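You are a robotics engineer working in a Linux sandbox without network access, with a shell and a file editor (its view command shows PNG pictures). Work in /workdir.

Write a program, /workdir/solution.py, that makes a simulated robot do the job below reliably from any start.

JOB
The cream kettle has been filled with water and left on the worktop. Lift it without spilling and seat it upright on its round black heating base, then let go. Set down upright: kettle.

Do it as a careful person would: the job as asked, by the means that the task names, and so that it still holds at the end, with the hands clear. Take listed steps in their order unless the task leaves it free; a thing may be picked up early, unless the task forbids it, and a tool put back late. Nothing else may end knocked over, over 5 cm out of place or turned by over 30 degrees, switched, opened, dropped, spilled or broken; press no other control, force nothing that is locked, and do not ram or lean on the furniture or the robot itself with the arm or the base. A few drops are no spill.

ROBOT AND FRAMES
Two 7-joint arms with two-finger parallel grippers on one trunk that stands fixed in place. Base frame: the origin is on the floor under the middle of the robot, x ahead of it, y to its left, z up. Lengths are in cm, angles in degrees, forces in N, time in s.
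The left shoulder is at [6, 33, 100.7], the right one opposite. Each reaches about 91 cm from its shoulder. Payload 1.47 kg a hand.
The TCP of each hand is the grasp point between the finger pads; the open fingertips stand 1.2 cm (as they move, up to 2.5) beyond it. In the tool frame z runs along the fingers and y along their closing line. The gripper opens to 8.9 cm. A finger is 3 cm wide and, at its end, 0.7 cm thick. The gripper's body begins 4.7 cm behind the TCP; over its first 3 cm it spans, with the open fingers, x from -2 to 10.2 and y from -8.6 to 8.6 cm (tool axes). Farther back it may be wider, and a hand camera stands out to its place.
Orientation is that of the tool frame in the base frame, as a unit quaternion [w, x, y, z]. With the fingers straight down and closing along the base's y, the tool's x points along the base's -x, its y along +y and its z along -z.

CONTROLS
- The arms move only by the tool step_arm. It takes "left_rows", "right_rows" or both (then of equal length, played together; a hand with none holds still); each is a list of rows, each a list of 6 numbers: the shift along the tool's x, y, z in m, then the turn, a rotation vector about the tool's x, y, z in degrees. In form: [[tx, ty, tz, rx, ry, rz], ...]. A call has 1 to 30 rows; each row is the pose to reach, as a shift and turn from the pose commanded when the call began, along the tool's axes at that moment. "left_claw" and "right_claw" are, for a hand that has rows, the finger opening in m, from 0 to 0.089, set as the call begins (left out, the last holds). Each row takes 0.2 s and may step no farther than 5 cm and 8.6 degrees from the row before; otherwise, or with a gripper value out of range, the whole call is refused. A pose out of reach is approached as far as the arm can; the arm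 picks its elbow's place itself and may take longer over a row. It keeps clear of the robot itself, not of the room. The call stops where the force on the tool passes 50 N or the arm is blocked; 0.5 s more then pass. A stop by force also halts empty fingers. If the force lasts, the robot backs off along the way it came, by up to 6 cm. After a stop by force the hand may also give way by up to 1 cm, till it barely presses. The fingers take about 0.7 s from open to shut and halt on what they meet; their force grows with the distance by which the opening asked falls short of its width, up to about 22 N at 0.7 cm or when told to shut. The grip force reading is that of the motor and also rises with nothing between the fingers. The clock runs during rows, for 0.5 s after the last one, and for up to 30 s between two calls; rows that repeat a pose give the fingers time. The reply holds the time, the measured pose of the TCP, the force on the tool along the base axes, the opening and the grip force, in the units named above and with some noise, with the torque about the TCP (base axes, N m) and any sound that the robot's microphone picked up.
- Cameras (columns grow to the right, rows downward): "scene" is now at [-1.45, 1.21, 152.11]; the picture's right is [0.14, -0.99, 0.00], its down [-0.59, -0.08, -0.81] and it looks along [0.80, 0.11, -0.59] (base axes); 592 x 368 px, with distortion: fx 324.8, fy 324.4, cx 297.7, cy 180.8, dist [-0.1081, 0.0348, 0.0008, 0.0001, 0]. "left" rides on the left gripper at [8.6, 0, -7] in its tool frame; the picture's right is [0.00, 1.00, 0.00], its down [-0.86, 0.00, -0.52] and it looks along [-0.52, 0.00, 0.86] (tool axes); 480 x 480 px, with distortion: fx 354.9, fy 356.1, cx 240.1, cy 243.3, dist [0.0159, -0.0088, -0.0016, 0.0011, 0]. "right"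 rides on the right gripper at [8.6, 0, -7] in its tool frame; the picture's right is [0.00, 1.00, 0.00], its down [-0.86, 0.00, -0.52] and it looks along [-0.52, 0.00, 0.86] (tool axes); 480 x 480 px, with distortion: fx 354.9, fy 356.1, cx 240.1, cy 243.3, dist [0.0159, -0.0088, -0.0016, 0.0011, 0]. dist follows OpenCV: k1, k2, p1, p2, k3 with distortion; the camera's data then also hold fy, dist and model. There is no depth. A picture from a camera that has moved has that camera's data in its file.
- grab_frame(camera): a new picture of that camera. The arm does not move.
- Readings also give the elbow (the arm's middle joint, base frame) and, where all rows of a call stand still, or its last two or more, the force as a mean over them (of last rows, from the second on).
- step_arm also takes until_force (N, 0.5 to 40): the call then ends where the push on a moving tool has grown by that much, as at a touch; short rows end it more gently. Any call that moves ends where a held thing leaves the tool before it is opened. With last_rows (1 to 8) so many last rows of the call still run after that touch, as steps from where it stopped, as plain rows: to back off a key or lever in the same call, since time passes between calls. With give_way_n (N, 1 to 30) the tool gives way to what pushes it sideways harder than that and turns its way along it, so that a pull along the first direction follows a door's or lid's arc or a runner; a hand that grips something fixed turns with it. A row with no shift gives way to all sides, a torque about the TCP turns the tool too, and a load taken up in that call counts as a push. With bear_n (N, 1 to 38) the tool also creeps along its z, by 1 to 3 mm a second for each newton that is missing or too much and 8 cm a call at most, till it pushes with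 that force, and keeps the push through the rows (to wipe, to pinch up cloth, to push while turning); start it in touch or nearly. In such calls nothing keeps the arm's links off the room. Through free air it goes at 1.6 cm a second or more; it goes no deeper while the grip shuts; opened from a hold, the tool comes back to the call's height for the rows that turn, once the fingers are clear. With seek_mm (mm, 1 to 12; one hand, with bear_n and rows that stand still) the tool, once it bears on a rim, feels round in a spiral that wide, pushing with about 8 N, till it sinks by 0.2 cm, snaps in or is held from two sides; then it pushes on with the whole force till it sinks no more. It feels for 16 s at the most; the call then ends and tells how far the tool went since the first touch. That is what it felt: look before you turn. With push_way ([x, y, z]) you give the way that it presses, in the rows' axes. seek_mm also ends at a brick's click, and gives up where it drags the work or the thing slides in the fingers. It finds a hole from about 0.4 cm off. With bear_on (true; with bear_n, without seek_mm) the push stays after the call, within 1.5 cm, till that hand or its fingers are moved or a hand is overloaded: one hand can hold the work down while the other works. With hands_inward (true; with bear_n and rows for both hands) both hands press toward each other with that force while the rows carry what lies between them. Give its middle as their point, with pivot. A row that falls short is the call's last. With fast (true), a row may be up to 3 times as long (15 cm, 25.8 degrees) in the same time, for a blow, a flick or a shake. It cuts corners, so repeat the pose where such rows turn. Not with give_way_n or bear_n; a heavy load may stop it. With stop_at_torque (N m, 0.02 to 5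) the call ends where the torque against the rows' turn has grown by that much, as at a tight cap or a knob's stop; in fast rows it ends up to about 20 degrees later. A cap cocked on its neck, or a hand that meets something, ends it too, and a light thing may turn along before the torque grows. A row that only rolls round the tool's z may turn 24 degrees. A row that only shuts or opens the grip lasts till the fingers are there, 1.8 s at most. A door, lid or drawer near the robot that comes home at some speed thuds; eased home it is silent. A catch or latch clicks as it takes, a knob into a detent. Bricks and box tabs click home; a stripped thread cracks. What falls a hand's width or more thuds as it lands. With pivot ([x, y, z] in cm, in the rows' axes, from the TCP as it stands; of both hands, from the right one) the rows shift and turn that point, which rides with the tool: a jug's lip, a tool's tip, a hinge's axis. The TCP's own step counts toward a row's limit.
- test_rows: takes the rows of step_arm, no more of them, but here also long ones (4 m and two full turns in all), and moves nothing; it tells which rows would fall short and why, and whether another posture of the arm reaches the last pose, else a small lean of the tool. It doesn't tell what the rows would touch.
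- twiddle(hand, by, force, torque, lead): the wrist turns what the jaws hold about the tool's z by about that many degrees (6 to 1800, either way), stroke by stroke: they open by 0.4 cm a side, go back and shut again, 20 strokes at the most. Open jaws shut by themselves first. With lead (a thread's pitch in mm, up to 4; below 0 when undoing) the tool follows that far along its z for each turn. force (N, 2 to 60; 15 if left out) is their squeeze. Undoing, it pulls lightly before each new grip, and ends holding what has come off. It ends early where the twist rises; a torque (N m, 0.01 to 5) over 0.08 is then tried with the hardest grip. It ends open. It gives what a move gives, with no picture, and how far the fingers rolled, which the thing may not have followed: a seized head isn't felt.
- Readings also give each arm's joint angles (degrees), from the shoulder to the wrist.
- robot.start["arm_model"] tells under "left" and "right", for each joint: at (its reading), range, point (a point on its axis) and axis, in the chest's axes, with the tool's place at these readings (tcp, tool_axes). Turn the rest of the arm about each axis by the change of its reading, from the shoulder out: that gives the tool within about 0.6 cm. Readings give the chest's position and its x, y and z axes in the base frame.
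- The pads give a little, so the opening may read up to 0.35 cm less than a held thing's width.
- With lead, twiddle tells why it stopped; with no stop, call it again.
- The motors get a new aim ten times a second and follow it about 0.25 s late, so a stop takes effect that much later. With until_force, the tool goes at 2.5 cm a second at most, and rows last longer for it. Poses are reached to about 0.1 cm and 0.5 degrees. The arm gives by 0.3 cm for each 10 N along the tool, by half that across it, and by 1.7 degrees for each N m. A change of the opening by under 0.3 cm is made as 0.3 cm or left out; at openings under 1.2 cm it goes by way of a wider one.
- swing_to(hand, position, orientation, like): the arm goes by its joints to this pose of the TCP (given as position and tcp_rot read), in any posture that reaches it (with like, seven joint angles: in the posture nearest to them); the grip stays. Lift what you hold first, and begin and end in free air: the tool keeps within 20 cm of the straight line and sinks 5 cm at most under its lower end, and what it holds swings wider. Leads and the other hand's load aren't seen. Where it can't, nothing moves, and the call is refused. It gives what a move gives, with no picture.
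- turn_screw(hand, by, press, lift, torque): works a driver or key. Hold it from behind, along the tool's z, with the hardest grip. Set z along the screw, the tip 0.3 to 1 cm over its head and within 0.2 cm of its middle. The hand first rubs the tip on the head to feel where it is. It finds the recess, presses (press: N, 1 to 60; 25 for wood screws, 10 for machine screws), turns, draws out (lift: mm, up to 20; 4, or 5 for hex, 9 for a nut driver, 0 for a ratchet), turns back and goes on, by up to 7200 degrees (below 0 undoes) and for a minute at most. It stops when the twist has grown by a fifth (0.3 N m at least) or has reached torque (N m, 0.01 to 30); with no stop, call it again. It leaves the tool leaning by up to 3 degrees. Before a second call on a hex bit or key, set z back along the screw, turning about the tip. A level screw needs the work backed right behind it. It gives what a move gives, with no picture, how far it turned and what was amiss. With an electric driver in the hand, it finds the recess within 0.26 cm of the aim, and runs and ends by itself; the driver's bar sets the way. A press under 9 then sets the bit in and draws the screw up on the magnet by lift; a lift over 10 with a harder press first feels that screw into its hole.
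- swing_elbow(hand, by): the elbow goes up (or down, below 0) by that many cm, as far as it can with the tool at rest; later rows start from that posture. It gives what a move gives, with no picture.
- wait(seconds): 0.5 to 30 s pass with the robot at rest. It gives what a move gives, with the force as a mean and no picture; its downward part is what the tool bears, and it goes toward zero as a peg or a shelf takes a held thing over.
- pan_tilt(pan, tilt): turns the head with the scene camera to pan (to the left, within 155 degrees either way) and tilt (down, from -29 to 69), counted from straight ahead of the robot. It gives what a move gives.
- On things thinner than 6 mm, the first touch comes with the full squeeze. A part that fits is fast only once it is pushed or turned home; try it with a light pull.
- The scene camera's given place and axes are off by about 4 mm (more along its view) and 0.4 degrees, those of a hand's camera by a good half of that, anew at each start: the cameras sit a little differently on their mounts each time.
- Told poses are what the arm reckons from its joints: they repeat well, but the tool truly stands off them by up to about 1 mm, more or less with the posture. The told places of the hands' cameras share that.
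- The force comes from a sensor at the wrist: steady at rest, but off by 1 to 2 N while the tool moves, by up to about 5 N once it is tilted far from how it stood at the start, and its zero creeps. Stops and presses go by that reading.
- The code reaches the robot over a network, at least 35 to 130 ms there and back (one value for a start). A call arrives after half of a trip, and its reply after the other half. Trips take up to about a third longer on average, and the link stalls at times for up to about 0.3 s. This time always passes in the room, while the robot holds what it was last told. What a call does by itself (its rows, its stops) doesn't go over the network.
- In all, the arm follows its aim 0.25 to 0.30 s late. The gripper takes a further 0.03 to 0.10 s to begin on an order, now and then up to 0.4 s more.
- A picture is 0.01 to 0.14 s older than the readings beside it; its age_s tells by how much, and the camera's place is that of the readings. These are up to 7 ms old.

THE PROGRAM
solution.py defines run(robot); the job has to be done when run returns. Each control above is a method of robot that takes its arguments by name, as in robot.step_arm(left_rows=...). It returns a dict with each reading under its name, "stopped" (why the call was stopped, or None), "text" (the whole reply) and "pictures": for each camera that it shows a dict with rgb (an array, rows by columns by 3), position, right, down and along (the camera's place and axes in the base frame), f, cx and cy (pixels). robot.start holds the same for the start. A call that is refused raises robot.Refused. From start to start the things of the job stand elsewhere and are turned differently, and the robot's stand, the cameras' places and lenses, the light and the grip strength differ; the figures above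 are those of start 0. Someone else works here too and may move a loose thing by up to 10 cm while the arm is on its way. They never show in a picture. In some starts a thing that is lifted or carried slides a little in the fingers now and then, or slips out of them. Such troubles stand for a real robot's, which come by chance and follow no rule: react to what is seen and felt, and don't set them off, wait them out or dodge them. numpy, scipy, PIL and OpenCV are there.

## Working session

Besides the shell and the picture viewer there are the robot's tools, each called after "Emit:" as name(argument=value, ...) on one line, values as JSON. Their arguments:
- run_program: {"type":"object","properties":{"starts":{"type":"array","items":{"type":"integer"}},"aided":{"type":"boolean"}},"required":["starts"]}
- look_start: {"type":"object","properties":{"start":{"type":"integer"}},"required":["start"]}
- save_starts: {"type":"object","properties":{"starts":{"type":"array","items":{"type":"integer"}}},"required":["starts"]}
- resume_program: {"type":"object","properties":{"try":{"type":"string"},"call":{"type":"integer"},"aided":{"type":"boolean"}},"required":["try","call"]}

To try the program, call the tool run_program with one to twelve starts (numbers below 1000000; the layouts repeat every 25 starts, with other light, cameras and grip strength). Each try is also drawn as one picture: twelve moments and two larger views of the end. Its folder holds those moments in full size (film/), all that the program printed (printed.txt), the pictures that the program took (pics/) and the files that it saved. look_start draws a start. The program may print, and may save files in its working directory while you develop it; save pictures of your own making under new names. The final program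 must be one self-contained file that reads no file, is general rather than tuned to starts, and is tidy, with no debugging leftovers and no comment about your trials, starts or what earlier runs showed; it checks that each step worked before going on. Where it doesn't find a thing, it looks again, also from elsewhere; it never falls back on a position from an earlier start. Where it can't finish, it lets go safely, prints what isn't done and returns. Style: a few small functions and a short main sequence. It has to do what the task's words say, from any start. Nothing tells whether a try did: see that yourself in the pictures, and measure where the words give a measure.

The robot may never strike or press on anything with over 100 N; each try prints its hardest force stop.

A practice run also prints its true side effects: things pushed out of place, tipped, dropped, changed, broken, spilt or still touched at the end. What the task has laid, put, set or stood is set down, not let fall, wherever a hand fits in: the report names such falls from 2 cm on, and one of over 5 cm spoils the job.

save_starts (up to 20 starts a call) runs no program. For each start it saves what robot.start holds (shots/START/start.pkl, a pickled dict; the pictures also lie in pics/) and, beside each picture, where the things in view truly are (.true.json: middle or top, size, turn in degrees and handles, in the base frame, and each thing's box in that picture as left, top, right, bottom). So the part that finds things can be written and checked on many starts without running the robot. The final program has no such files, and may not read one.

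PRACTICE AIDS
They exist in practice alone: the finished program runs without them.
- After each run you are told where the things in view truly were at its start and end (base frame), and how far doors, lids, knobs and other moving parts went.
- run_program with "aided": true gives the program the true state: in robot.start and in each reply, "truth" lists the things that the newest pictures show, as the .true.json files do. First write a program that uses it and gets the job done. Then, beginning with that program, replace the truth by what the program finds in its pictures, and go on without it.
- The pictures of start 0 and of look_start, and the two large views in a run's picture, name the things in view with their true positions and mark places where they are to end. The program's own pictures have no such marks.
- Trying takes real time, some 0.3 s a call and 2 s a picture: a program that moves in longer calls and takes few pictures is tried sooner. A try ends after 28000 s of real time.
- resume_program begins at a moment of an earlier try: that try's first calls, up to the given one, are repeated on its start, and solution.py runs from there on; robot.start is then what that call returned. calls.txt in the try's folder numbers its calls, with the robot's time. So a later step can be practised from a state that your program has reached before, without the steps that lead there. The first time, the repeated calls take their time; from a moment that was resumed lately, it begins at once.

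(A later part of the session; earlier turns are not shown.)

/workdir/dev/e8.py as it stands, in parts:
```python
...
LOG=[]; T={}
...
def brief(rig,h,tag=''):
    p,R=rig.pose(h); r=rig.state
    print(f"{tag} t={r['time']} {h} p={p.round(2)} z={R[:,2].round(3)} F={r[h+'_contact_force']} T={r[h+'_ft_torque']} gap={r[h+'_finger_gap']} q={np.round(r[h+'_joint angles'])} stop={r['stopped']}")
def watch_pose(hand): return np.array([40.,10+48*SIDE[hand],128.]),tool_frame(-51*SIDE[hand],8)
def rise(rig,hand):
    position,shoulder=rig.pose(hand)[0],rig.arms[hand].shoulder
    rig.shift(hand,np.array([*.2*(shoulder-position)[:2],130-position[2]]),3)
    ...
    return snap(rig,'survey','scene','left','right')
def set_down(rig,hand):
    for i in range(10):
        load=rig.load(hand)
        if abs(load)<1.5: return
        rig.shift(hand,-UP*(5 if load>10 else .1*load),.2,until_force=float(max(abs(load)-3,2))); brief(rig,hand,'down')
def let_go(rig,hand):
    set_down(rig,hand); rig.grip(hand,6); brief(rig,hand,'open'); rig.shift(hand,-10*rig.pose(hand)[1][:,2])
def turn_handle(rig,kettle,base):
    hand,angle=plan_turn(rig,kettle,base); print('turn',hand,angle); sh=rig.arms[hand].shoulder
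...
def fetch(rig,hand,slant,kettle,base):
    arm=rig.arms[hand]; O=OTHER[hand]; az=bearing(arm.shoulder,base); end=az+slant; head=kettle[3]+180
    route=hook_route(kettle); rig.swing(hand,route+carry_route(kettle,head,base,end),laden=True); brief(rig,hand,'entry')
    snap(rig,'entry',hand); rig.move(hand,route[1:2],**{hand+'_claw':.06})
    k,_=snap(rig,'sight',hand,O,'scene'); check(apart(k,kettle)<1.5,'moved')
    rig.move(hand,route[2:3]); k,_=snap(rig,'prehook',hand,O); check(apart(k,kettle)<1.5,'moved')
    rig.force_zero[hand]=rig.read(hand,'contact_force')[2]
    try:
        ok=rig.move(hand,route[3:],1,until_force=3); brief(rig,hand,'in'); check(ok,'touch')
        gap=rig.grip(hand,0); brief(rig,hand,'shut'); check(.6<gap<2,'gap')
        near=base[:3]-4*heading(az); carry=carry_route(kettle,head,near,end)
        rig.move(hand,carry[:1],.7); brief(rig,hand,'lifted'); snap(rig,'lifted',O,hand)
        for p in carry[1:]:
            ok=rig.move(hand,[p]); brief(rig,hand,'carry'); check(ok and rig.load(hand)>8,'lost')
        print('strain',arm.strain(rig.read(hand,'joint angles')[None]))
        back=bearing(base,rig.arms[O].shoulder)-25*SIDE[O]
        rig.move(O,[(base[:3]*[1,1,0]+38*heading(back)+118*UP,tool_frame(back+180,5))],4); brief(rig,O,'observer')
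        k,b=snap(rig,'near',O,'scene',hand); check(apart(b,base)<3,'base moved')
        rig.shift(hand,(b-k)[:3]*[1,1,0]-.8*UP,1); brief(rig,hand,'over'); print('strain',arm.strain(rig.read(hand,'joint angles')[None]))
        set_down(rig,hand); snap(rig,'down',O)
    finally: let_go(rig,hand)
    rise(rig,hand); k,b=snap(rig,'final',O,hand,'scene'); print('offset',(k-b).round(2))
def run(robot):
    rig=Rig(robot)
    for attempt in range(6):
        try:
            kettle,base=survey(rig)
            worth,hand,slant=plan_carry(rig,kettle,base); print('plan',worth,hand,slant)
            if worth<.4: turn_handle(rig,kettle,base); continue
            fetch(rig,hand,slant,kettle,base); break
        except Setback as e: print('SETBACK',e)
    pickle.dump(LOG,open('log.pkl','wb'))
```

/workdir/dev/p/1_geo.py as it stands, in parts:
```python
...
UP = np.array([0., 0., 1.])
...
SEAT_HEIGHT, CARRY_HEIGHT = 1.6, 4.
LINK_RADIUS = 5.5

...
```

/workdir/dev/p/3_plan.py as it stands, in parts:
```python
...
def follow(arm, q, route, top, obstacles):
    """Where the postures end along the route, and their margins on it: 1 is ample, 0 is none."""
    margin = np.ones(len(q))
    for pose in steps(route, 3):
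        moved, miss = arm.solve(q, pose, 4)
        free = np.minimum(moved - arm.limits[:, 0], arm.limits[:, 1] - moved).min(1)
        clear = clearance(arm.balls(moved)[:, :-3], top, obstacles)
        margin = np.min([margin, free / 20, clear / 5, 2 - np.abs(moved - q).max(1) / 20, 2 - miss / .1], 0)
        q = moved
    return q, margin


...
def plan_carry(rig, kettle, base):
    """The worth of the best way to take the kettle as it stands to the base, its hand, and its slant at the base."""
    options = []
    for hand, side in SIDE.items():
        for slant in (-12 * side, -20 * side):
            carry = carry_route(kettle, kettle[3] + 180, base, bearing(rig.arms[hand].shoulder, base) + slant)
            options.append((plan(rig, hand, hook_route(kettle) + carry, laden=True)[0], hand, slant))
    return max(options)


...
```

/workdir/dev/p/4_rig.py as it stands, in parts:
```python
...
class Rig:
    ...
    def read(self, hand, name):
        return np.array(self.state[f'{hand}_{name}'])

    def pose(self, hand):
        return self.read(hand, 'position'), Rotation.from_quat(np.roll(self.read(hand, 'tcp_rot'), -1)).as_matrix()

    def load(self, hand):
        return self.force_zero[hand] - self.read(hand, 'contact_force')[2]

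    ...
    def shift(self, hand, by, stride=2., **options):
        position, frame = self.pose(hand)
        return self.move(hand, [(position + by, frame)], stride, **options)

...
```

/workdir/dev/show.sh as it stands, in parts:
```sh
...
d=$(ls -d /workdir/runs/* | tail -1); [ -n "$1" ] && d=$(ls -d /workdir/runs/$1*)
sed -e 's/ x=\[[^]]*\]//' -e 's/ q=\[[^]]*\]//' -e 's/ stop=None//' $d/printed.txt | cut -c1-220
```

```bash
cd /workdir; for s in 10 6; do sed -e 's/  */ /g; s/stop=stopped in row \([0-9]*\) ([a-z]* hand): the force on the tool changed.*/TOUCH\1/; s/ stop=None//' runs/011_start$s/printed.txt | cut -c1-210; echo; done; ls runs/011_start10
```

```text
watch t=8.5 left p=[ 40.03 58. 128.01] z=[ 0.623 -0.77 -0.137] F=[-0.8, 0.0, -0.2] T=[-0.01, -0.03, 0.08] gap=8.88 q=[ -47. 2. -26. 95. 77. 122. -104.]
watch t=10.9 right p=[ 39.98 -38.04 128.04] z=[ 0.62 0.772 -0.14 ] F=[2.9, -2.9, 0.6] T=[0.0, 0.11, 0.58] gap=8.88 q=[-39. -34. -11. 129. 75. 98. -96.]
 survey {'kettle': [62.1, 21.2, 91.0, -175.0, 0.0, 0.0], 'base': [98.2, 4.6, 91.0, 0.0, 0.0, 0.0], 'btilt': 0}
plan -36.8511907934027 left -20
turn left -60
entry t=19.9 left p=[ 45.35 21.84 127.27] z=[ 0.491 -0.103 -0.865] F=[-0.1, 0.3, 0.0] T=[-0.04, -0.02, -0.02] gap=8.88 q=[-39. -37. 31. 103. 29. 81. 1.]
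 turn entry {'kettle': [62.1, 21.2, 91.0, -175.0, 0.0, 0.0], 'base': [98.2, 4.6, 91.0, 0.0, 0.0, 0.0], 'btilt': 0}
 turn sight {'kettle': [62.1, 21.2, 91.0, -175.0, 0.0, 0.0], 'base': [98.2, 4.6, 91.0, 0.0, 0.0, 0.0], 'btilt': 0}
shut t=27.8 left p=[ 52.28 20.44 109.39] z=[ 0.488 -0.102 -0.867] F=[0.7, -0.2, -0.1] T=[0.07, -0.05, -0.23] gap=2.44 q=[-41. -33. 46. 127. 35. 50. -3.]
turned t=33.8 left p=[ 56.5 29.25 109.38] z=[ 0.482 -0.106 -0.87 ] F=[0.4, -1.9, 0.0] T=[-0.09, 0.26, -0.03] gap=2.52 q=[-32. -19. 30. 123. 22. 46. -71.]
watch t=41.2 left p=[ 40. 58.04 128. ] z=[ 0.625 -0.767 -0.143] F=[-1.0, 0.2, -0.4] T=[-0.03, -0.04, 0.09] gap=6.0 q=[ -9. 5. -66. 95. 80. 124. -104.]
 survey {'kettle': [61.7, 21.2, 91.0, 121.0, 0.0, 0.0], 'base': [98.2, 4.6, 91.0, 0.0, 0.0, 0.0], 'btilt': 0}
plan 0.8608225886311853 left -12
entry t=44.2 left p=[ 50.92 39.18 127.59] z=[ 0.512 -0.852 0.109] F=[-0.9, 0.3, -0.4] T=[-0.04, -0.02, 0.08] gap=6.0 q=[ 14. -16. -48. 118. 84. 90. -107.]
 entry {'kettle': [61.7, 21.2, 91.0, 121.0, 0.0, 0.0], 'base': [98.2, 4.6, 91.0, 0.0, 0.0, 0.0], 'btilt': 0}
 sight {'kettle': [61.7, 21.2, 91.0, 121.0, 0.0, 0.0], 'base': [98.2, 4.6, 91.0, 0.0, 0.0, 0.0], 'btilt': 0}
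 prehook {'kettle': [61.7, 21.2, 91.0, 121.0, 0.0, 0.0], 'base': [98.2, 4.6, 91.0, 0.0, 0.0, 0.0], 'btilt': 0}
in t=52.2 left p=[ 57.12 28.84 105.59] z=[ 0.506 -0.856 0.106] F=[-1.1, 0.0, -0.7] T=[-0.08, -0.04, 0.13] gap=6.0 q=[ 19. 9. -45. 132. 103. 96. -138.]
shut t=54.1 left p=[ 57.16 28.7 105.61] z=[ 0.506 -0.856 0.106] F=[0.8, -2.0, -0.3] T=[-0.07, -0.03, 0.11] gap=1.36 q=[ 19. 9. -45. 132. 103. 96. -138.]
lifted t=56.7 left p=[ 57.06 29.08 109.57] z=[ 0.519 -0.849 0.098] F=[-1.1, 0.0, -14.3] T=[0.8, 0.5, 0.14] gap=1.24 q=[ 20. 2. -44. 132. 100. 89. -133.]
 lifted {'kettle': [61.5, 22.0, 94.6, 121.0, 1.2, 0.4], 'base': [98.2, 4.6, 91.0, 0.0, 0.0, 0.0], 'btilt': 0}
carry t=58.3 left p=[ 62.8 25.28 109.52] z=[ 0.595 -0.797 0.105] F=[-0.8, 0.1, -13.9] T=[0.77, 0.56, 0.09] gap=1.24 q=[ 24. 6. -39. 127. 112. 81. -134.]
carry t=60.5 left p=[ 68.67 21.66 109.74] z=[ 0.68 -0.726 0.1 ] F=[-0.5, 0.3, -14.3] T=[0.65, 0.58, 0.05] gap=1.24 q=[ 32. 13. -39. 120. 125. 72. -135.]
carry t=62.6 left p=[ 74.59 17.87 109.57] z=[ 0.751 -0.652 0.104] F=[-1.7, 0.8, -14.0] T=[0.62, 0.77, 0.02] gap=1.24 q=[ 34. 22. -35. 109. 136. 63. -136.]
carry t=64.0 left p=[ 80.4 14.01 109.76] z=[ 0.814 -0.569 0.113] F=[-2.8, 0.7, -11.7] T=[0.52, 0.8, -0.05] gap=1.24 q=[ 34. 32. -32. 94. 147. 52. -136.]
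carry t=65.4 left p=[ 86.53 10.16 109.51] z=[ 0.868 -0.486 0.101] F=[-1.0, 0.4, -12.3] T=[0.52, 0.66, 0.04] gap=1.24 q=[ 35. 46. -33. 71. 156. 38. -135.]
strain [45.2563969]
observer t=68.0 right p=[ 72.43 -23.49 118.08] z=[ 0.678 0.729 -0.091] F=[2.9, -3.8, 1.2] T=[-0.05, 0.15, 0.68] gap=8.88 q=[ -20. 10. 17. 102. 98. 50. -114.]
 near {'kettle': [93.6, 6.1, 94.4, 150.0, 1.1, 2.1], 'base': [100.1, 3.4, 91.0, 0.0, 0.0, 0.0], 'btilt': 0}
over t=72.1 left p=[ 92.6 7.64 107.83] z=[ 0.869 -0.486 0.096] F=[-1.5, 0.7, -11.3] T=[0.46, 0.58, 0.11] gap=1.24 q=[ 24. 76. -42. 23. 154. 22. -112.]
strain [52.33490806]
down t=75.3 left p=[ 92.5 7.63 107.3 ] z=[ 0.867 -0.483 0.125] F=[-0.5, 0.5, -5.0] T=[0.26, 0.53, 0.04] gap=1.24 q=[ 20. 78. -25. 16. 145. 18. -120.] TOUCH13
down t=76.2 left p=[ 92.45 7.62 107.3 ] z=[ 0.867 -0.483 0.125] F=[-0.2, -0.3, -2.9] T=[0.22, 0.65, 0.08] gap=1.24 q=[ 20. 79. -25. 14. 144. 18. -119.] TOUCH2
down t=77.2 left p=[ 92.51 7.62 107.3 ] z=[ 0.868 -0.481 0.125] F=[-0.2, 0.3, -5.3] T=[0.18, 0.62, 0.04] gap=1.24 q=[ 20. 78. -25. 16. 146. 19. -121.] TOUCH2
down t=78.1 left p=[ 92.5 7.63 107.3 ] z=[ 0.867 -0.483 0.125] F=[0.0, -0.4, -5.4] T=[0.25, 0.49, 0.09] gap=1.24 q=[ 20. 78. -24. 16. 145. 18. -120.] TOUCH2
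down t=79.2 left p=[ 92.49 7.67 107.31] z=[ 0.866 -0.484 0.125] F=[-2.0, 0.3, -5.3] T=[0.21, 0.51, 0.07] gap=1.24 q=[ 20. 78. -24. 15. 144. 18. -120.] TOUCH3
down t=80.1 left p=[ 92.49 7.62 107.3 ] z=[ 0.869 -0.479 0.125] F=[-0.3, 0.2, -4.3] T=[0.22, 0.65, 0.06] gap=1.24 q=[ 20. 78. -24. 16. 145. 18. -121.] TOUCH2
down t=81.0 left p=[ 92.48 7.62 107.3 ] z=[ 0.867 -0.482 0.125] F=[-0.3, 0.1, -5.0] T=[0.22, 0.59, 0.06] gap=1.24 q=[ 20. 78. -24. 16. 144. 18. -120.] TOUCH2
down t=81.9 left p=[ 92.48 7.66 107.3 ] z=[ 0.867 -0.482 0.125] F=[0.4, -0.2, -5.3] T=[0.18, 0.58, 0.07] gap=1.24 q=[ 20. 78. -24. 15. 144. 18. -120.] TOUCH2
down t=83.0 left p=[ 92.46 7.64 107.3 ] z=[ 0.866 -0.484 0.125] F=[-0.9, -0.2, -5.4] T=[0.21, 0.51, 0.14] gap=1.24 q=[ 19. 78. -23. 14. 143. 18. -120.] TOUCH3
down t=83.9 left p=[ 92.46 7.64 107.3 ] z=[ 0.867 -0.482 0.125] F=[-2.3, 0.8, -5.4] T=[0.2, 0.54, 0.01] gap=1.24 q=[ 20. 78. -23. 15. 144. 18. -120.] TOUCH2
 down {'kettle': [100.1, 3.5, 92.6, 151.0, 0.0, 0.0], 'base': [100.0, 3.4, 91.0, 0.0, 0.0, 0.0], 'btilt': 0}
down t=84.8 left p=[ 92.48 7.65 107.3 ] z=[ 0.869 -0.479 0.125] F=[-1.4, 1.5, -5.0] T=[0.15, 0.55, 0.05] gap=1.24 q=[ 20. 78. -23. 16. 144. 18. -121.] TOUCH2
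down t=85.8 left p=[ 92.45 7.61 107.3 ] z=[ 0.866 -0.484 0.123] F=[-2.7, 1.1, -5.3] T=[0.2, 0.56, -0.01] gap=1.24 q=[ 19. 78. -23. 15. 143. 18. -120.] TOUCH2
down t=86.8 left p=[ 92.47 7.63 107.3 ] z=[ 0.866 -0.484 0.125] F=[-0.2, 0.4, -5.1] T=[0.22, 0.64, 0.03] gap=1.24 q=[ 19. 78. -22. 15. 143. 18. -120.] TOUCH2
down t=87.7 left p=[ 92.45 7.61 107.3 ] z=[ 0.867 -0.482 0.125] F=[-2.0, 0.8, -4.9] T=[0.2, 0.57, 0.02] gap=1.24 q=[ 20. 78. -22. 15. 143. 18. -121.] TOUCH2
down t=88.7 left p=[ 92.45 7.61 107.28] z=[ 0.867 -0.482 0.125] F=[-0.8, 0.2, -5.5] T=[0.21, 0.59, 0.1] gap=1.24 q=[ 19. 78. -22. 15. 143. 18. -120.] TOUCH2
down t=89.7 left p=[ 92.47 7.63 107.28] z=[ 0.867 -0.483 0.126] F=[-2.5, 0.2, -5.2] T=[0.16, 0.54, 0.15] gap=1.24 q=[ 19. 78. -21. 15. 142. 18. -121.] TOUCH2
down t=90.6 left p=[ 92.46 7.65 107.28] z=[ 0.865 -0.485 0.126] F=[-1.8, 0.5, -5.5] T=[0.19, 0.52, -0.02] gap=1.24 q=[ 19. 78. -21. 14. 142. 18. -120.] TOUCH2
down t=91.6 left p=[ 92.45 7.66 107.28] z=[ 0.865 -0.485 0.126] F=[0.3, 0.2, -5.1] T=[0.2, 0.55, 0.14] gap=1.24 q=[ 19. 79. -21. 14. 141. 18. -120.] TOUCH2
down t=92.5 left p=[ 92.46 7.63 107.28] z=[ 0.868 -0.481 0.126] F=[-2.5, 0.6, -5.5] T=[0.19, 0.56, 0.06] gap=1.24 q=[ 19. 78. -21. 15. 142. 18. -121.] TOUCH2
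down t=93.5 left p=[ 92.45 7.64 107.28] z=[ 0.868 -0.481 0.126] F=[0.5, -0.2, -5.2] T=[0.2, 0.52, 0.08] gap=1.24 q=[ 19. 78. -21. 14. 141. 17. -120.] TOUCH2
open t=95.8 left p=[ 92.4 7.64 107.3 ] z=[ 0.867 -0.482 0.129] F=[-0.5, 0.4, -0.2] T=[0.01, -0.01, -0.02] gap=5.96 q=[ 19. 79. -20. 13. 141. 17. -120.]
 final {'kettle': [100.2, 3.7, 92.6, 151.0, 0.0, 0.0], 'base': [100.0, 3.4, 91.0, 0.0, 0.0, 0.0], 'btilt': 0}
offset [ 0.17 0.32 1.6 151. 0. 0. ]

watch t=5.2 left p=[ 39.97 58.06 128. ] z=[ 0.621 -0.771 -0.142] F=[-0.3, -0.6, 0.4] T=[0.05, 0.02, 0.16] gap=8.89 q=[ 32. -22. -86. 97. 59. 102. -97.]
watch t=7.8 right p=[ 40. -38.05 128. ] z=[ 0.625 0.769 -0.135] F=[0.6, 0.8, 0.4] T=[0.09, 0.09, 0.02] gap=8.89 q=[-20. -38. -22. 130. 69. 87. -94.]
 survey {'kettle': [59.1, 8.0, 91.0, 18.0, 0.0, 0.0], 'base': [89.8, -17.2, 91.0, 0.0, 0.0, 0.0], 'btilt': 0}
plan -inf right 20
turn left -120
entry t=17.6 left p=[ 61.22 14.46 127.29] z=[ 0.455 -0.212 -0.865] F=[-0.4, 0.2, 0.3] T=[-0.03, -0.03, 0.0] gap=8.89 q=[ 81. 20. -86. 70. 33. 79. 25.]
 turn entry {'kettle': [59.1, 8.1, 91.0, 18.0, 0.0, 0.0], 'base': [89.8, -17.2, 91.0, 0.0, 0.0, 0.0], 'btilt': 0}
 turn sight {'kettle': [59.1, 8.1, 91.0, 18.0, 0.0, 0.0], 'base': [89.8, -17.2, 91.0, 0.0, 0.0, 0.0], 'btilt': 0}
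shut t=25.7 left p=[ 68.4 10.95 109.35] z=[ 0.448 -0.203 -0.871] F=[-1.1, -2.9, 0.2] T=[0.31, 0.33, 0.26] gap=2.61 q=[ 73. 32. -72. 87. 44. 57. 17.]
turned t=36.8 left p=[ 57.09 -1.57 109.5 ] z=[ 0.451 -0.21 -0.867] F=[-0.3, -0.9, 4.2] T=[-0.18, 0.3, 0.28] gap=2.73 q=[ 94. 11. -63. 101. 8. 44. -74.]
watch t=45.6 left p=[ 40.06 57.99 127.95] z=[ 0.626 -0.768 -0.14 ] F=[0.0, -0.5, 0.4] T=[0.06, 0.04, 0.14] gap=6.01 q=[ -10. 4. -64. 95. 79. 124. -104.]
 survey {'kettle': [57.1, 8.0, 91.0, -87.0, 0.0, 0.0], 'base': [89.8, -17.2, 91.0, 0.0, 0.0, 0.0], 'btilt': 0}
plan 0.9759094083110548 right 20
entry t=49.2 right p=[ 58.14 -12.91 127.56] z=[-0.057 0.993 0.103] F=[0.9, 0.9, 0.5] T=[0.08, 0.01, 0.2] gap=8.89 q=[ -18. 13. 14. 93. 91. 98. -104.]
 entry {'kettle': [57.0, 8.0, 91.0, -87.0, 0.0, 0.0], 'base': [89.8, -17.2, 91.0, 0.0, 0.0, 0.0], 'btilt': 0}
 sight {'kettle': [57.0, 8.0, 91.0, -87.0, 0.0, 0.0], 'base': [89.8, -17.2, 91.0, 0.0, 0.0, 0.0], 'btilt': 0}
 prehook {'kettle': [57.0, 8.0, 91.0, -87.0, 0.0, 0.0], 'base': [89.8, -17.2, 91.0, 0.0, 0.0, 0.0], 'btilt': 0}
in t=57.9 right p=[ 57.5 -0.97 105.59] z=[-0.056 0.993 0.106] F=[1.0, 0.6, 0.7] T=[0.07, 0.01, 0.22] gap=6.01 q=[ -7. 26. 18. 107. 93. 84. -133.]
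shut t=59.8 right p=[ 57.44 -0.83 105.56] z=[-0.056 0.993 0.106] F=[1.8, 3.7, 0.7] T=[0.08, -0.04, 0.23] gap=1.4 q=[ -7. 26. 18. 107. 93. 84. -133.]
lifted t=61.8 right p=[ 57.53 -1.22 109.52] z=[-0.053 0.994 0.097] F=[0.9, 0.7, -13.0] T=[-0.88, -0.04, 0.19] gap=1.25 q=[ -8. 22. 18. 106. 93. 84. -128.]
 lifted {'kettle': [57.1, 6.9, 94.5, -87.0, -2.4, 0.3], 'base': [89.8, -17.2, 91.0, 0.0, 0.0, 0.0], 'btilt': 0}
carry t=63.5 right p=[ 61.33 -6. 109.46] z=[0.165 0.98 0.107] F=[0.8, 1.0, -13.2] T=[-0.93, 0.23, 0.22] gap=1.29 q=[ -11. 18. 17. 111. 100. 79. -130.]
carry t=65.1 right p=[ 65.21 -10.74 109.65] z=[0.374 0.922 0.103] F=[1.0, 1.1, -13.1] T=[-0.83, 0.45, 0.13] gap=1.29 q=[ -12. 16. 15. 113. 107. 72. -133.]
carry t=67.5 right p=[ 69.32 -15. 109.85] z=[0.56 0.822 0.106] F=[0.6, 0.7, -13.5] T=[-0.69, 0.62, 0.05] gap=1.29 q=[ -12. 16. 14. 112. 116. 65. -137.]
carry t=69.7 right p=[ 73.58 -18.94 109.64] z=[0.727 0.678 0.103] F=[0.8, 0.8, -13.8] T=[-0.5, 0.75, 0.04] gap=1.29 q=[ -11. 18. 13. 109. 126. 56. -142.]
carry t=72.0 right p=[ 78.15 -22.54 109.69] z=[0.854 0.509 0.109] F=[-0.3, 0.9, -13.6] T=[-0.35, 0.94, -0.06] gap=1.29 q=[ -9. 22. 12. 102. 138. 46. -150.]
strain [37.84319304]
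observer t=76.2 left p=[ 68.42 14.42 118.14] z=[ 0.558 -0.826 -0.084] F=[-0.7, -0.8, 0.3] T=[0.05, 0.0, 0.23] gap=6.01 q=[ 18. 7. -16. 106. 102. 56. -114.]
 near {'kettle': [85.3, -18.4, 94.7, -149.0, -0.9, 1.2], 'base': [89.8, -17.2, 91.0, 0.0, 0.0, 0.0], 'btilt': 0}
over t=79.0 right p=[ 82.61 -21.25 108.85] z=[0.853 0.51 0.109] F=[-0.2, 0.9, -13.8] T=[-0.35, 0.89, -0.08] gap=1.29 q=[ -6. 31. 12. 90. 137. 43. -149.]
strain [41.93933048]
down t=82.7 right p=[ 82.5 -21.45 107.38] z=[0.851 0.508 0.13 ] F=[-3.1, -1.3, -7.5] T=[-0.19, 0.77, -0.04] gap=1.29 q=[ -7. 32. 11. 91. 139. 46. -152.] TOUCH15
down t=84.0 right p=[ 82.47 -21.54 107.3 ] z=[0.853 0.505 0.133] F=[-2.1, -1.2, -7.9] T=[-0.17, 0.58, -0.02] gap=1.29 q=[ -7. 32. 11. 91. 139. 46. -152.] TOUCH4
down t=85.6 right p=[ 82.47 -21.51 107.31] z=[0.853 0.504 0.133] F=[-2.5, -0.8, -7.7] T=[-0.17, 0.59, -0.09] gap=1.29 q=[ -6. 32. 11. 91. 139. 46. -152.] TOUCH5
down t=87.2 right p=[ 82.48 -21.49 107.31] z=[0.853 0.504 0.133] F=[-2.2, -0.7, -8.1] T=[-0.15, 0.53, -0.1] gap=1.29 q=[ -6. 32. 11. 91. 140. 46. -152.] TOUCH5
down t=88.7 right p=[ 82.51 -21.55 107.3 ] z=[0.851 0.508 0.135] F=[-2.6, -1.2, -7.2] T=[-0.15, 0.56, -0.1] gap=1.29 q=[ -6. 32. 11. 91. 139. 46. -152.] TOUCH5
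down t=90.0 right p=[ 82.51 -21.49 107.32] z=[0.853 0.505 0.132] F=[-2.1, -1.4, -6.3] T=[0.02, 0.6, -0.02] gap=1.29 q=[ -6. 32. 11. 91. 139. 46. -152.] TOUCH3
down t=91.2 right p=[ 82.52 -21.46 107.33] z=[0.853 0.505 0.132] F=[-2.1, -1.0, -6.3] T=[0.01, 0.63, -0.06] gap=1.29 q=[ -6. 32. 11. 91. 139. 46. -152.] TOUCH3
down t=92.4 right p=[ 82.51 -21.45 107.31] z=[0.854 0.503 0.132] F=[-3.0, -1.5, -6.7] T=[-0.13, 0.53, -0.09] gap=1.29 q=[ -6. 32. 11. 91. 140. 46. -152.] TOUCH3
down t=93.8 right p=[ 82.53 -21.5 107.29] z=[0.852 0.507 0.133] F=[-2.8, -1.5, -6.0] T=[-0.14, 0.55, -0.09] gap=1.29 q=[ -6. 32. 11. 91. 139. 46. -152.] TOUCH4
down t=95.2 right p=[ 82.52 -21.47 107.29] z=[0.854 0.503 0.132] F=[-2.4, -1.6, -6.2] T=[-0.14, 0.51, -0.04] gap=1.29 q=[ -6. 32. 11. 91. 140. 46. -152.] TOUCH4
 down {'kettle': [90.0, -17.1, 92.6, -149.0, 0.0, 0.0], 'base': [89.9, -17.2, 91.0, 0.0, 0.0, 0.0], 'btilt': 0}
down t=96.5 right p=[ 82.55 -21.49 107.3 ] z=[0.852 0.507 0.133] F=[-2.8, -1.3, -6.2] T=[-0.11, 0.52, -0.11] gap=1.29 q=[ -6. 32. 10. 91. 139. 46. -152.] TOUCH3
down t=97.8 right p=[ 82.54 -21.45 107.3 ] z=[0.855 0.502 0.133] F=[-3.5, -1.7, -5.9] T=[-0.13, 0.52, -0.11] gap=1.29 q=[ -6. 32. 10. 91. 140. 46. -152.] TOUCH3
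down t=99.0 right p=[ 82.57 -21.37 107.35] z=[0.853 0.506 0.129] F=[-2.9, -1.5, -6.4] T=[-0.01, 0.61, -0.16] gap=1.29 q=[ -6. 32. 10. 91. 139. 46. -152.] TOUCH3
down t=100.2 right p=[ 82.57 -21.41 107.31] z=[0.853 0.504 0.133] F=[-3.3, -1.8, -5.8] T=[-0.12, 0.55, -0.06] gap=1.29 q=[ -6. 32. 10. 91. 139. 46. -152.] TOUCH3
down t=101.5 right p=[ 82.57 -21.37 107.33] z=[0.853 0.505 0.131] F=[-4.0, -1.4, -6.1] T=[-0.1, 0.52, -0.18] gap=1.29 q=[ -6. 32. 10. 91. 140. 46. -152.] TOUCH3
down t=102.8 right p=[ 82.58 -21.43 107.28] z=[0.853 0.504 0.133] F=[-2.7, -1.5, -5.9] T=[-0.12, 0.52, -0.1] gap=1.29 q=[ -6. 32. 10. 91. 140. 46. -152.] TOUCH4
down t=104.1 right p=[ 82.56 -21.39 107.29] z=[0.855 0.502 0.131] F=[-3.1, -1.6, -5.6] T=[-0.13, 0.56, -0.11] gap=1.29 q=[ -6. 32. 10. 91. 140. 46. -152.] TOUCH3
down t=105.3 right p=[ 82.61 -21.42 107.31] z=[0.851 0.508 0.131] F=[-1.6, -1.1, -6.6] T=[0.03, 0.51, -0.07] gap=1.29 q=[ -6. 32. 10. 91. 139. 46. -152.] TOUCH3
down t=106.6 right p=[ 82.61 -21.42 107.29] z=[0.852 0.507 0.133] F=[-3.2, -1.6, -6.3] T=[-0.08, 0.47, -0.1] gap=1.29 q=[ -6. 32. 10. 91. 139. 46. -152.] TOUCH3
down t=108.0 right p=[ 82.6 -21.41 107.28] z=[0.854 0.503 0.133] F=[-2.4, -1.2, -6.0] T=[-0.13, 0.51, -0.11] gap=1.29 q=[ -6. 32. 10. 91. 140. 46. -152.] TOUCH4
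open t=111.4 right p=[ 82.52 -21.37 106.6 ] z=[0.853 0.508 0.116] F=[0.3, 0.7, 0.0] T=[0.16, 0.03, -0.02] gap=5.97 q=[ -5. 33. 10. 91. 139. 46. -152.]
 final {'kettle': [90.2, -17.2, 92.6, -148.0, 0.0, 0.0], 'base': [90.0, -17.1, 91.0, 0.0, 0.0, 0.0], 'btilt': 0}
offset [ 1.90e-01 -6.00e-02 1.60e+00 -1.48e+02 0.00e+00 0.00e+00]

calls.txt
film
film.png
log.pkl
pics
printed.txt
solution.py
```

View /workdir/runs/011_start10/film.png

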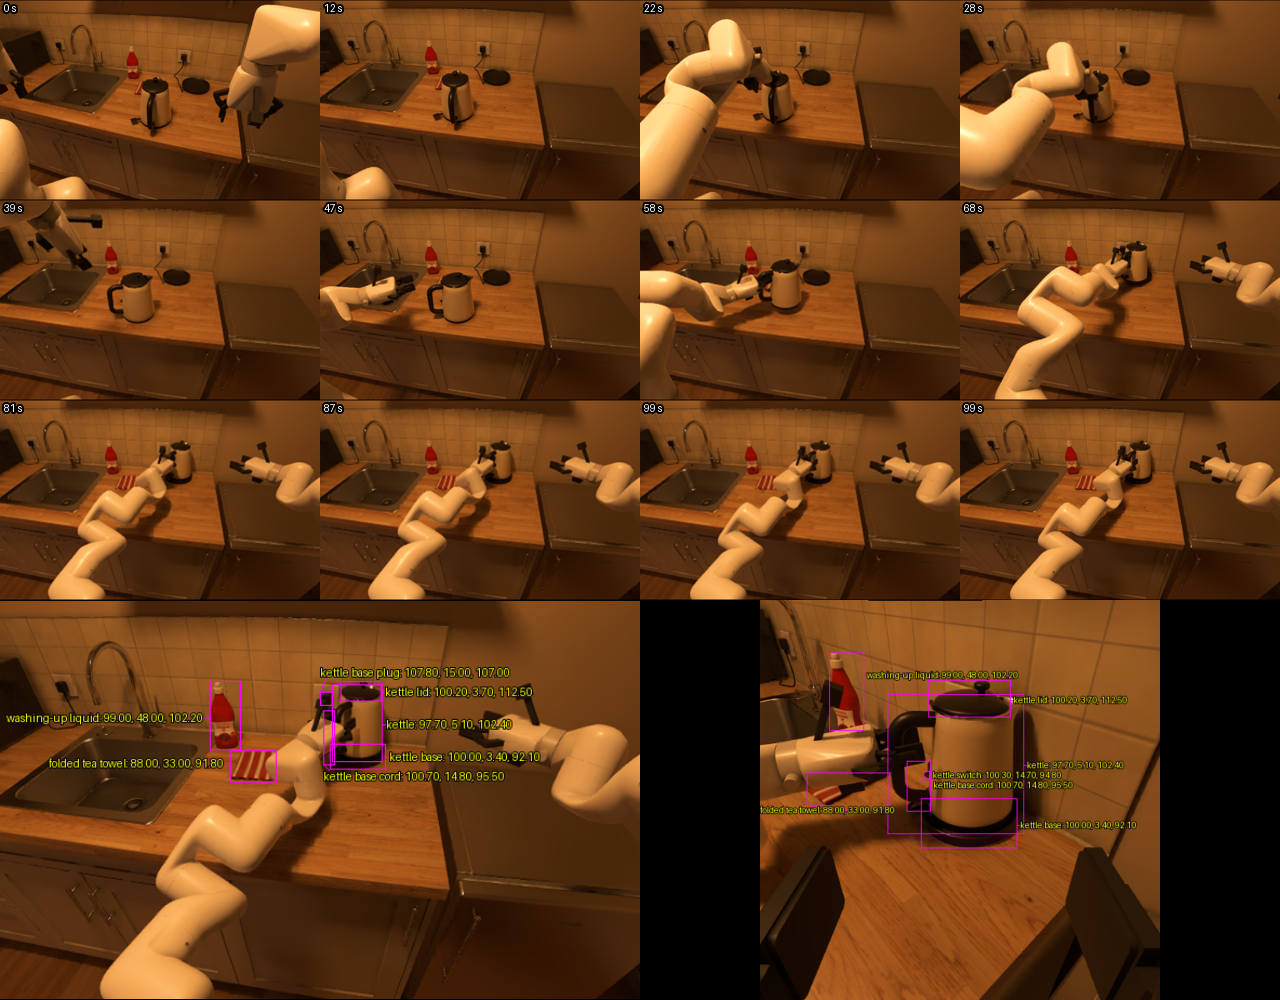

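```bash
cd /workdir; tail -8 runs/011_start10/calls.txt; python3 - <<'E'
import pickle,numpy as np,cv2
L=pickle.load(open('runs/011_start10/log.pkl','rb'))
for e in L: print(e['tag'],e['cams'],{h:p[0].round(1).tolist() for h,p in e['poses'].items()})
def g(tag,cam,i=0):
    e=[e for e in L if e['tag']==tag][i]; return (255*(e['pics'][e['cams'].index(cam)]['rgb']/255.)**.7).astype(np.uint8)
a=[g('survey','right'),g('near','right'),g('down','right'),g('survey','left'),g('near','left'),g('final','left')]
cv2.imwrite('/tmp/z.png',np.vstack([np.hstack(a[:3]),np.hstack(a[3:])])[...,::-1])
E
```

```text
69 92.5 s step_arm
70 93.5 s step_arm
71 95.8 s step_arm
72 97.5 s step_arm
73 99.0 s step_arm
74 99.0 s grab_frame
75 99.1 s grab_frame
76 99.1 s grab_frame
survey ('scene', 'left', 'right') {'left': [40.0, 58.0, 128.0], 'right': [40.0, -38.0, 128.0]}
turn entry ('left',) {'left': [45.4, 21.8, 127.3], 'right': [40.0, -38.0, 128.0]}
turn sight ('left', 'right', 'scene') {'left': [48.3, 21.2, 116.4], 'right': [40.0, -38.0, 128.0]}
survey ('scene', 'left', 'right') {'left': [40.0, 58.0, 128.0], 'right': [40.0, -38.0, 128.0]}
entry ('left',) {'left': [50.9, 39.2, 127.6], 'right': [40.0, -38.0, 128.0]}
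sight ('left', 'right', 'scene') {'left': [51.9, 37.6, 113.6], 'right': [40.0, -38.0, 128.0]}
prehook ('left', 'right') {'left': [52.8, 36.2, 105.6], 'right': [40.0, -38.0, 128.0]}
lifted ('right', 'left') {'left': [57.1, 29.1, 109.6], 'right': [40.0, -38.0, 128.0]}
near ('right', 'scene', 'left') {'left': [86.5, 10.1, 109.5], 'right': [72.4, -23.5, 118.1]}
down ('right',) {'left': [92.5, 7.6, 107.3], 'right': [72.4, -23.4, 118.0]}
final ('right', 'left', 'scene') {'left': [91.2, 8.3, 106.7], 'right': [72.4, -23.4, 118.0]}
```

View /tmp/z.png

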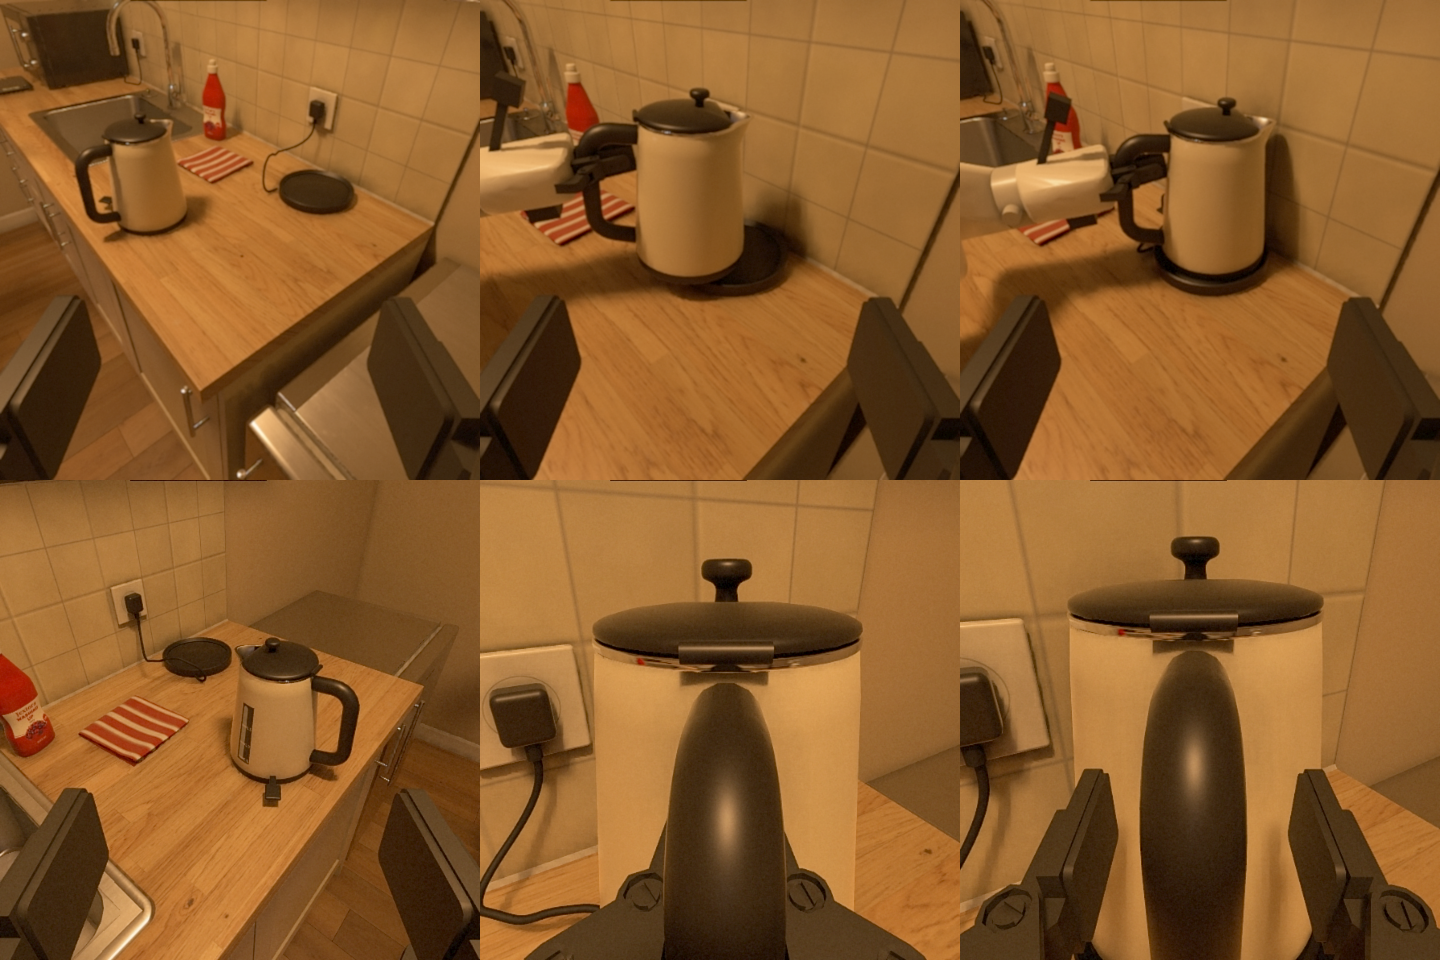

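```bash
cd /workdir; python3 - <<'E'
s=open('dev/p/3_plan.py').read()
s=s.replace("margin = np.min([margin, free / 20, clear / 5, 2 - np.abs(moved - q).max(1) / 20, 2 - miss / .1], 0)",
"bend, jump = moved[:, 3] - STRAIGHT_ELBOW, np.abs(moved - q).max(1)\n        margin = np.min([margin, free / 20, clear / 5, bend / 10, 2 - jump / 20, 2 - miss / .1], 0)")
s=s.replace("for slant in (-12 * side, -20 * side):","for slant in (-7 * side, -12 * side, -20 * side):")
open('dev/p/3_plan.py','w').write(s)
s=open('dev/p/1_geo.py').read()
s=s.replace("LINK_RADIUS = 5.5","LINK_RADIUS, STRAIGHT_ELBOW = 5.5, 23.")
open('dev/p/1_geo.py','w').write(s)
s=open('dev/e8.py').read()
a=s.index('def set_down'); b=s.index('def let_go')
s=s[:a]+'''def set_down(rig,hand):
    if rig.load(hand)>9: rig.shift(hand,-6*UP,.2,until_force=float(rig.load(hand)-4)); brief(rig,hand,'down')
    for i in range(5):
        if rig.load(hand)<3: return
        rig.shift(hand,-.05*rig.load(hand)*UP); brief(rig,hand,'ease')
'''+s[b:]
s=s.replace("rig.shift(hand,-10*rig.pose(hand)[1][:,2])\ndef turn","rig.shift(hand,-10*rig.pose(hand)[1][:,2]); brief(rig,hand,'back')\ndef turn")
s=s.replace("rise(rig,hand); k,b=","rise(rig,hand); brief(rig,hand,'risen'); k,b=")
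s=s.replace("stop={r['stopped']}\")","stop={r['stopped']}\".replace('stop=None','')[:260])")
s=s.replace("pickle.dump(LOG,open('log.pkl','wb'))","pickle.dump(LOG,open('log.pkl','wb')); print('.'*900)")
open('dev/e8.py','w').write(s)
E
cat dev/p/1_geo.py dev/p/3_plan.py dev/p/4_rig.py dev/e8.py > solution.py; python3 -c "import solution"
```

```text
(no output)
```

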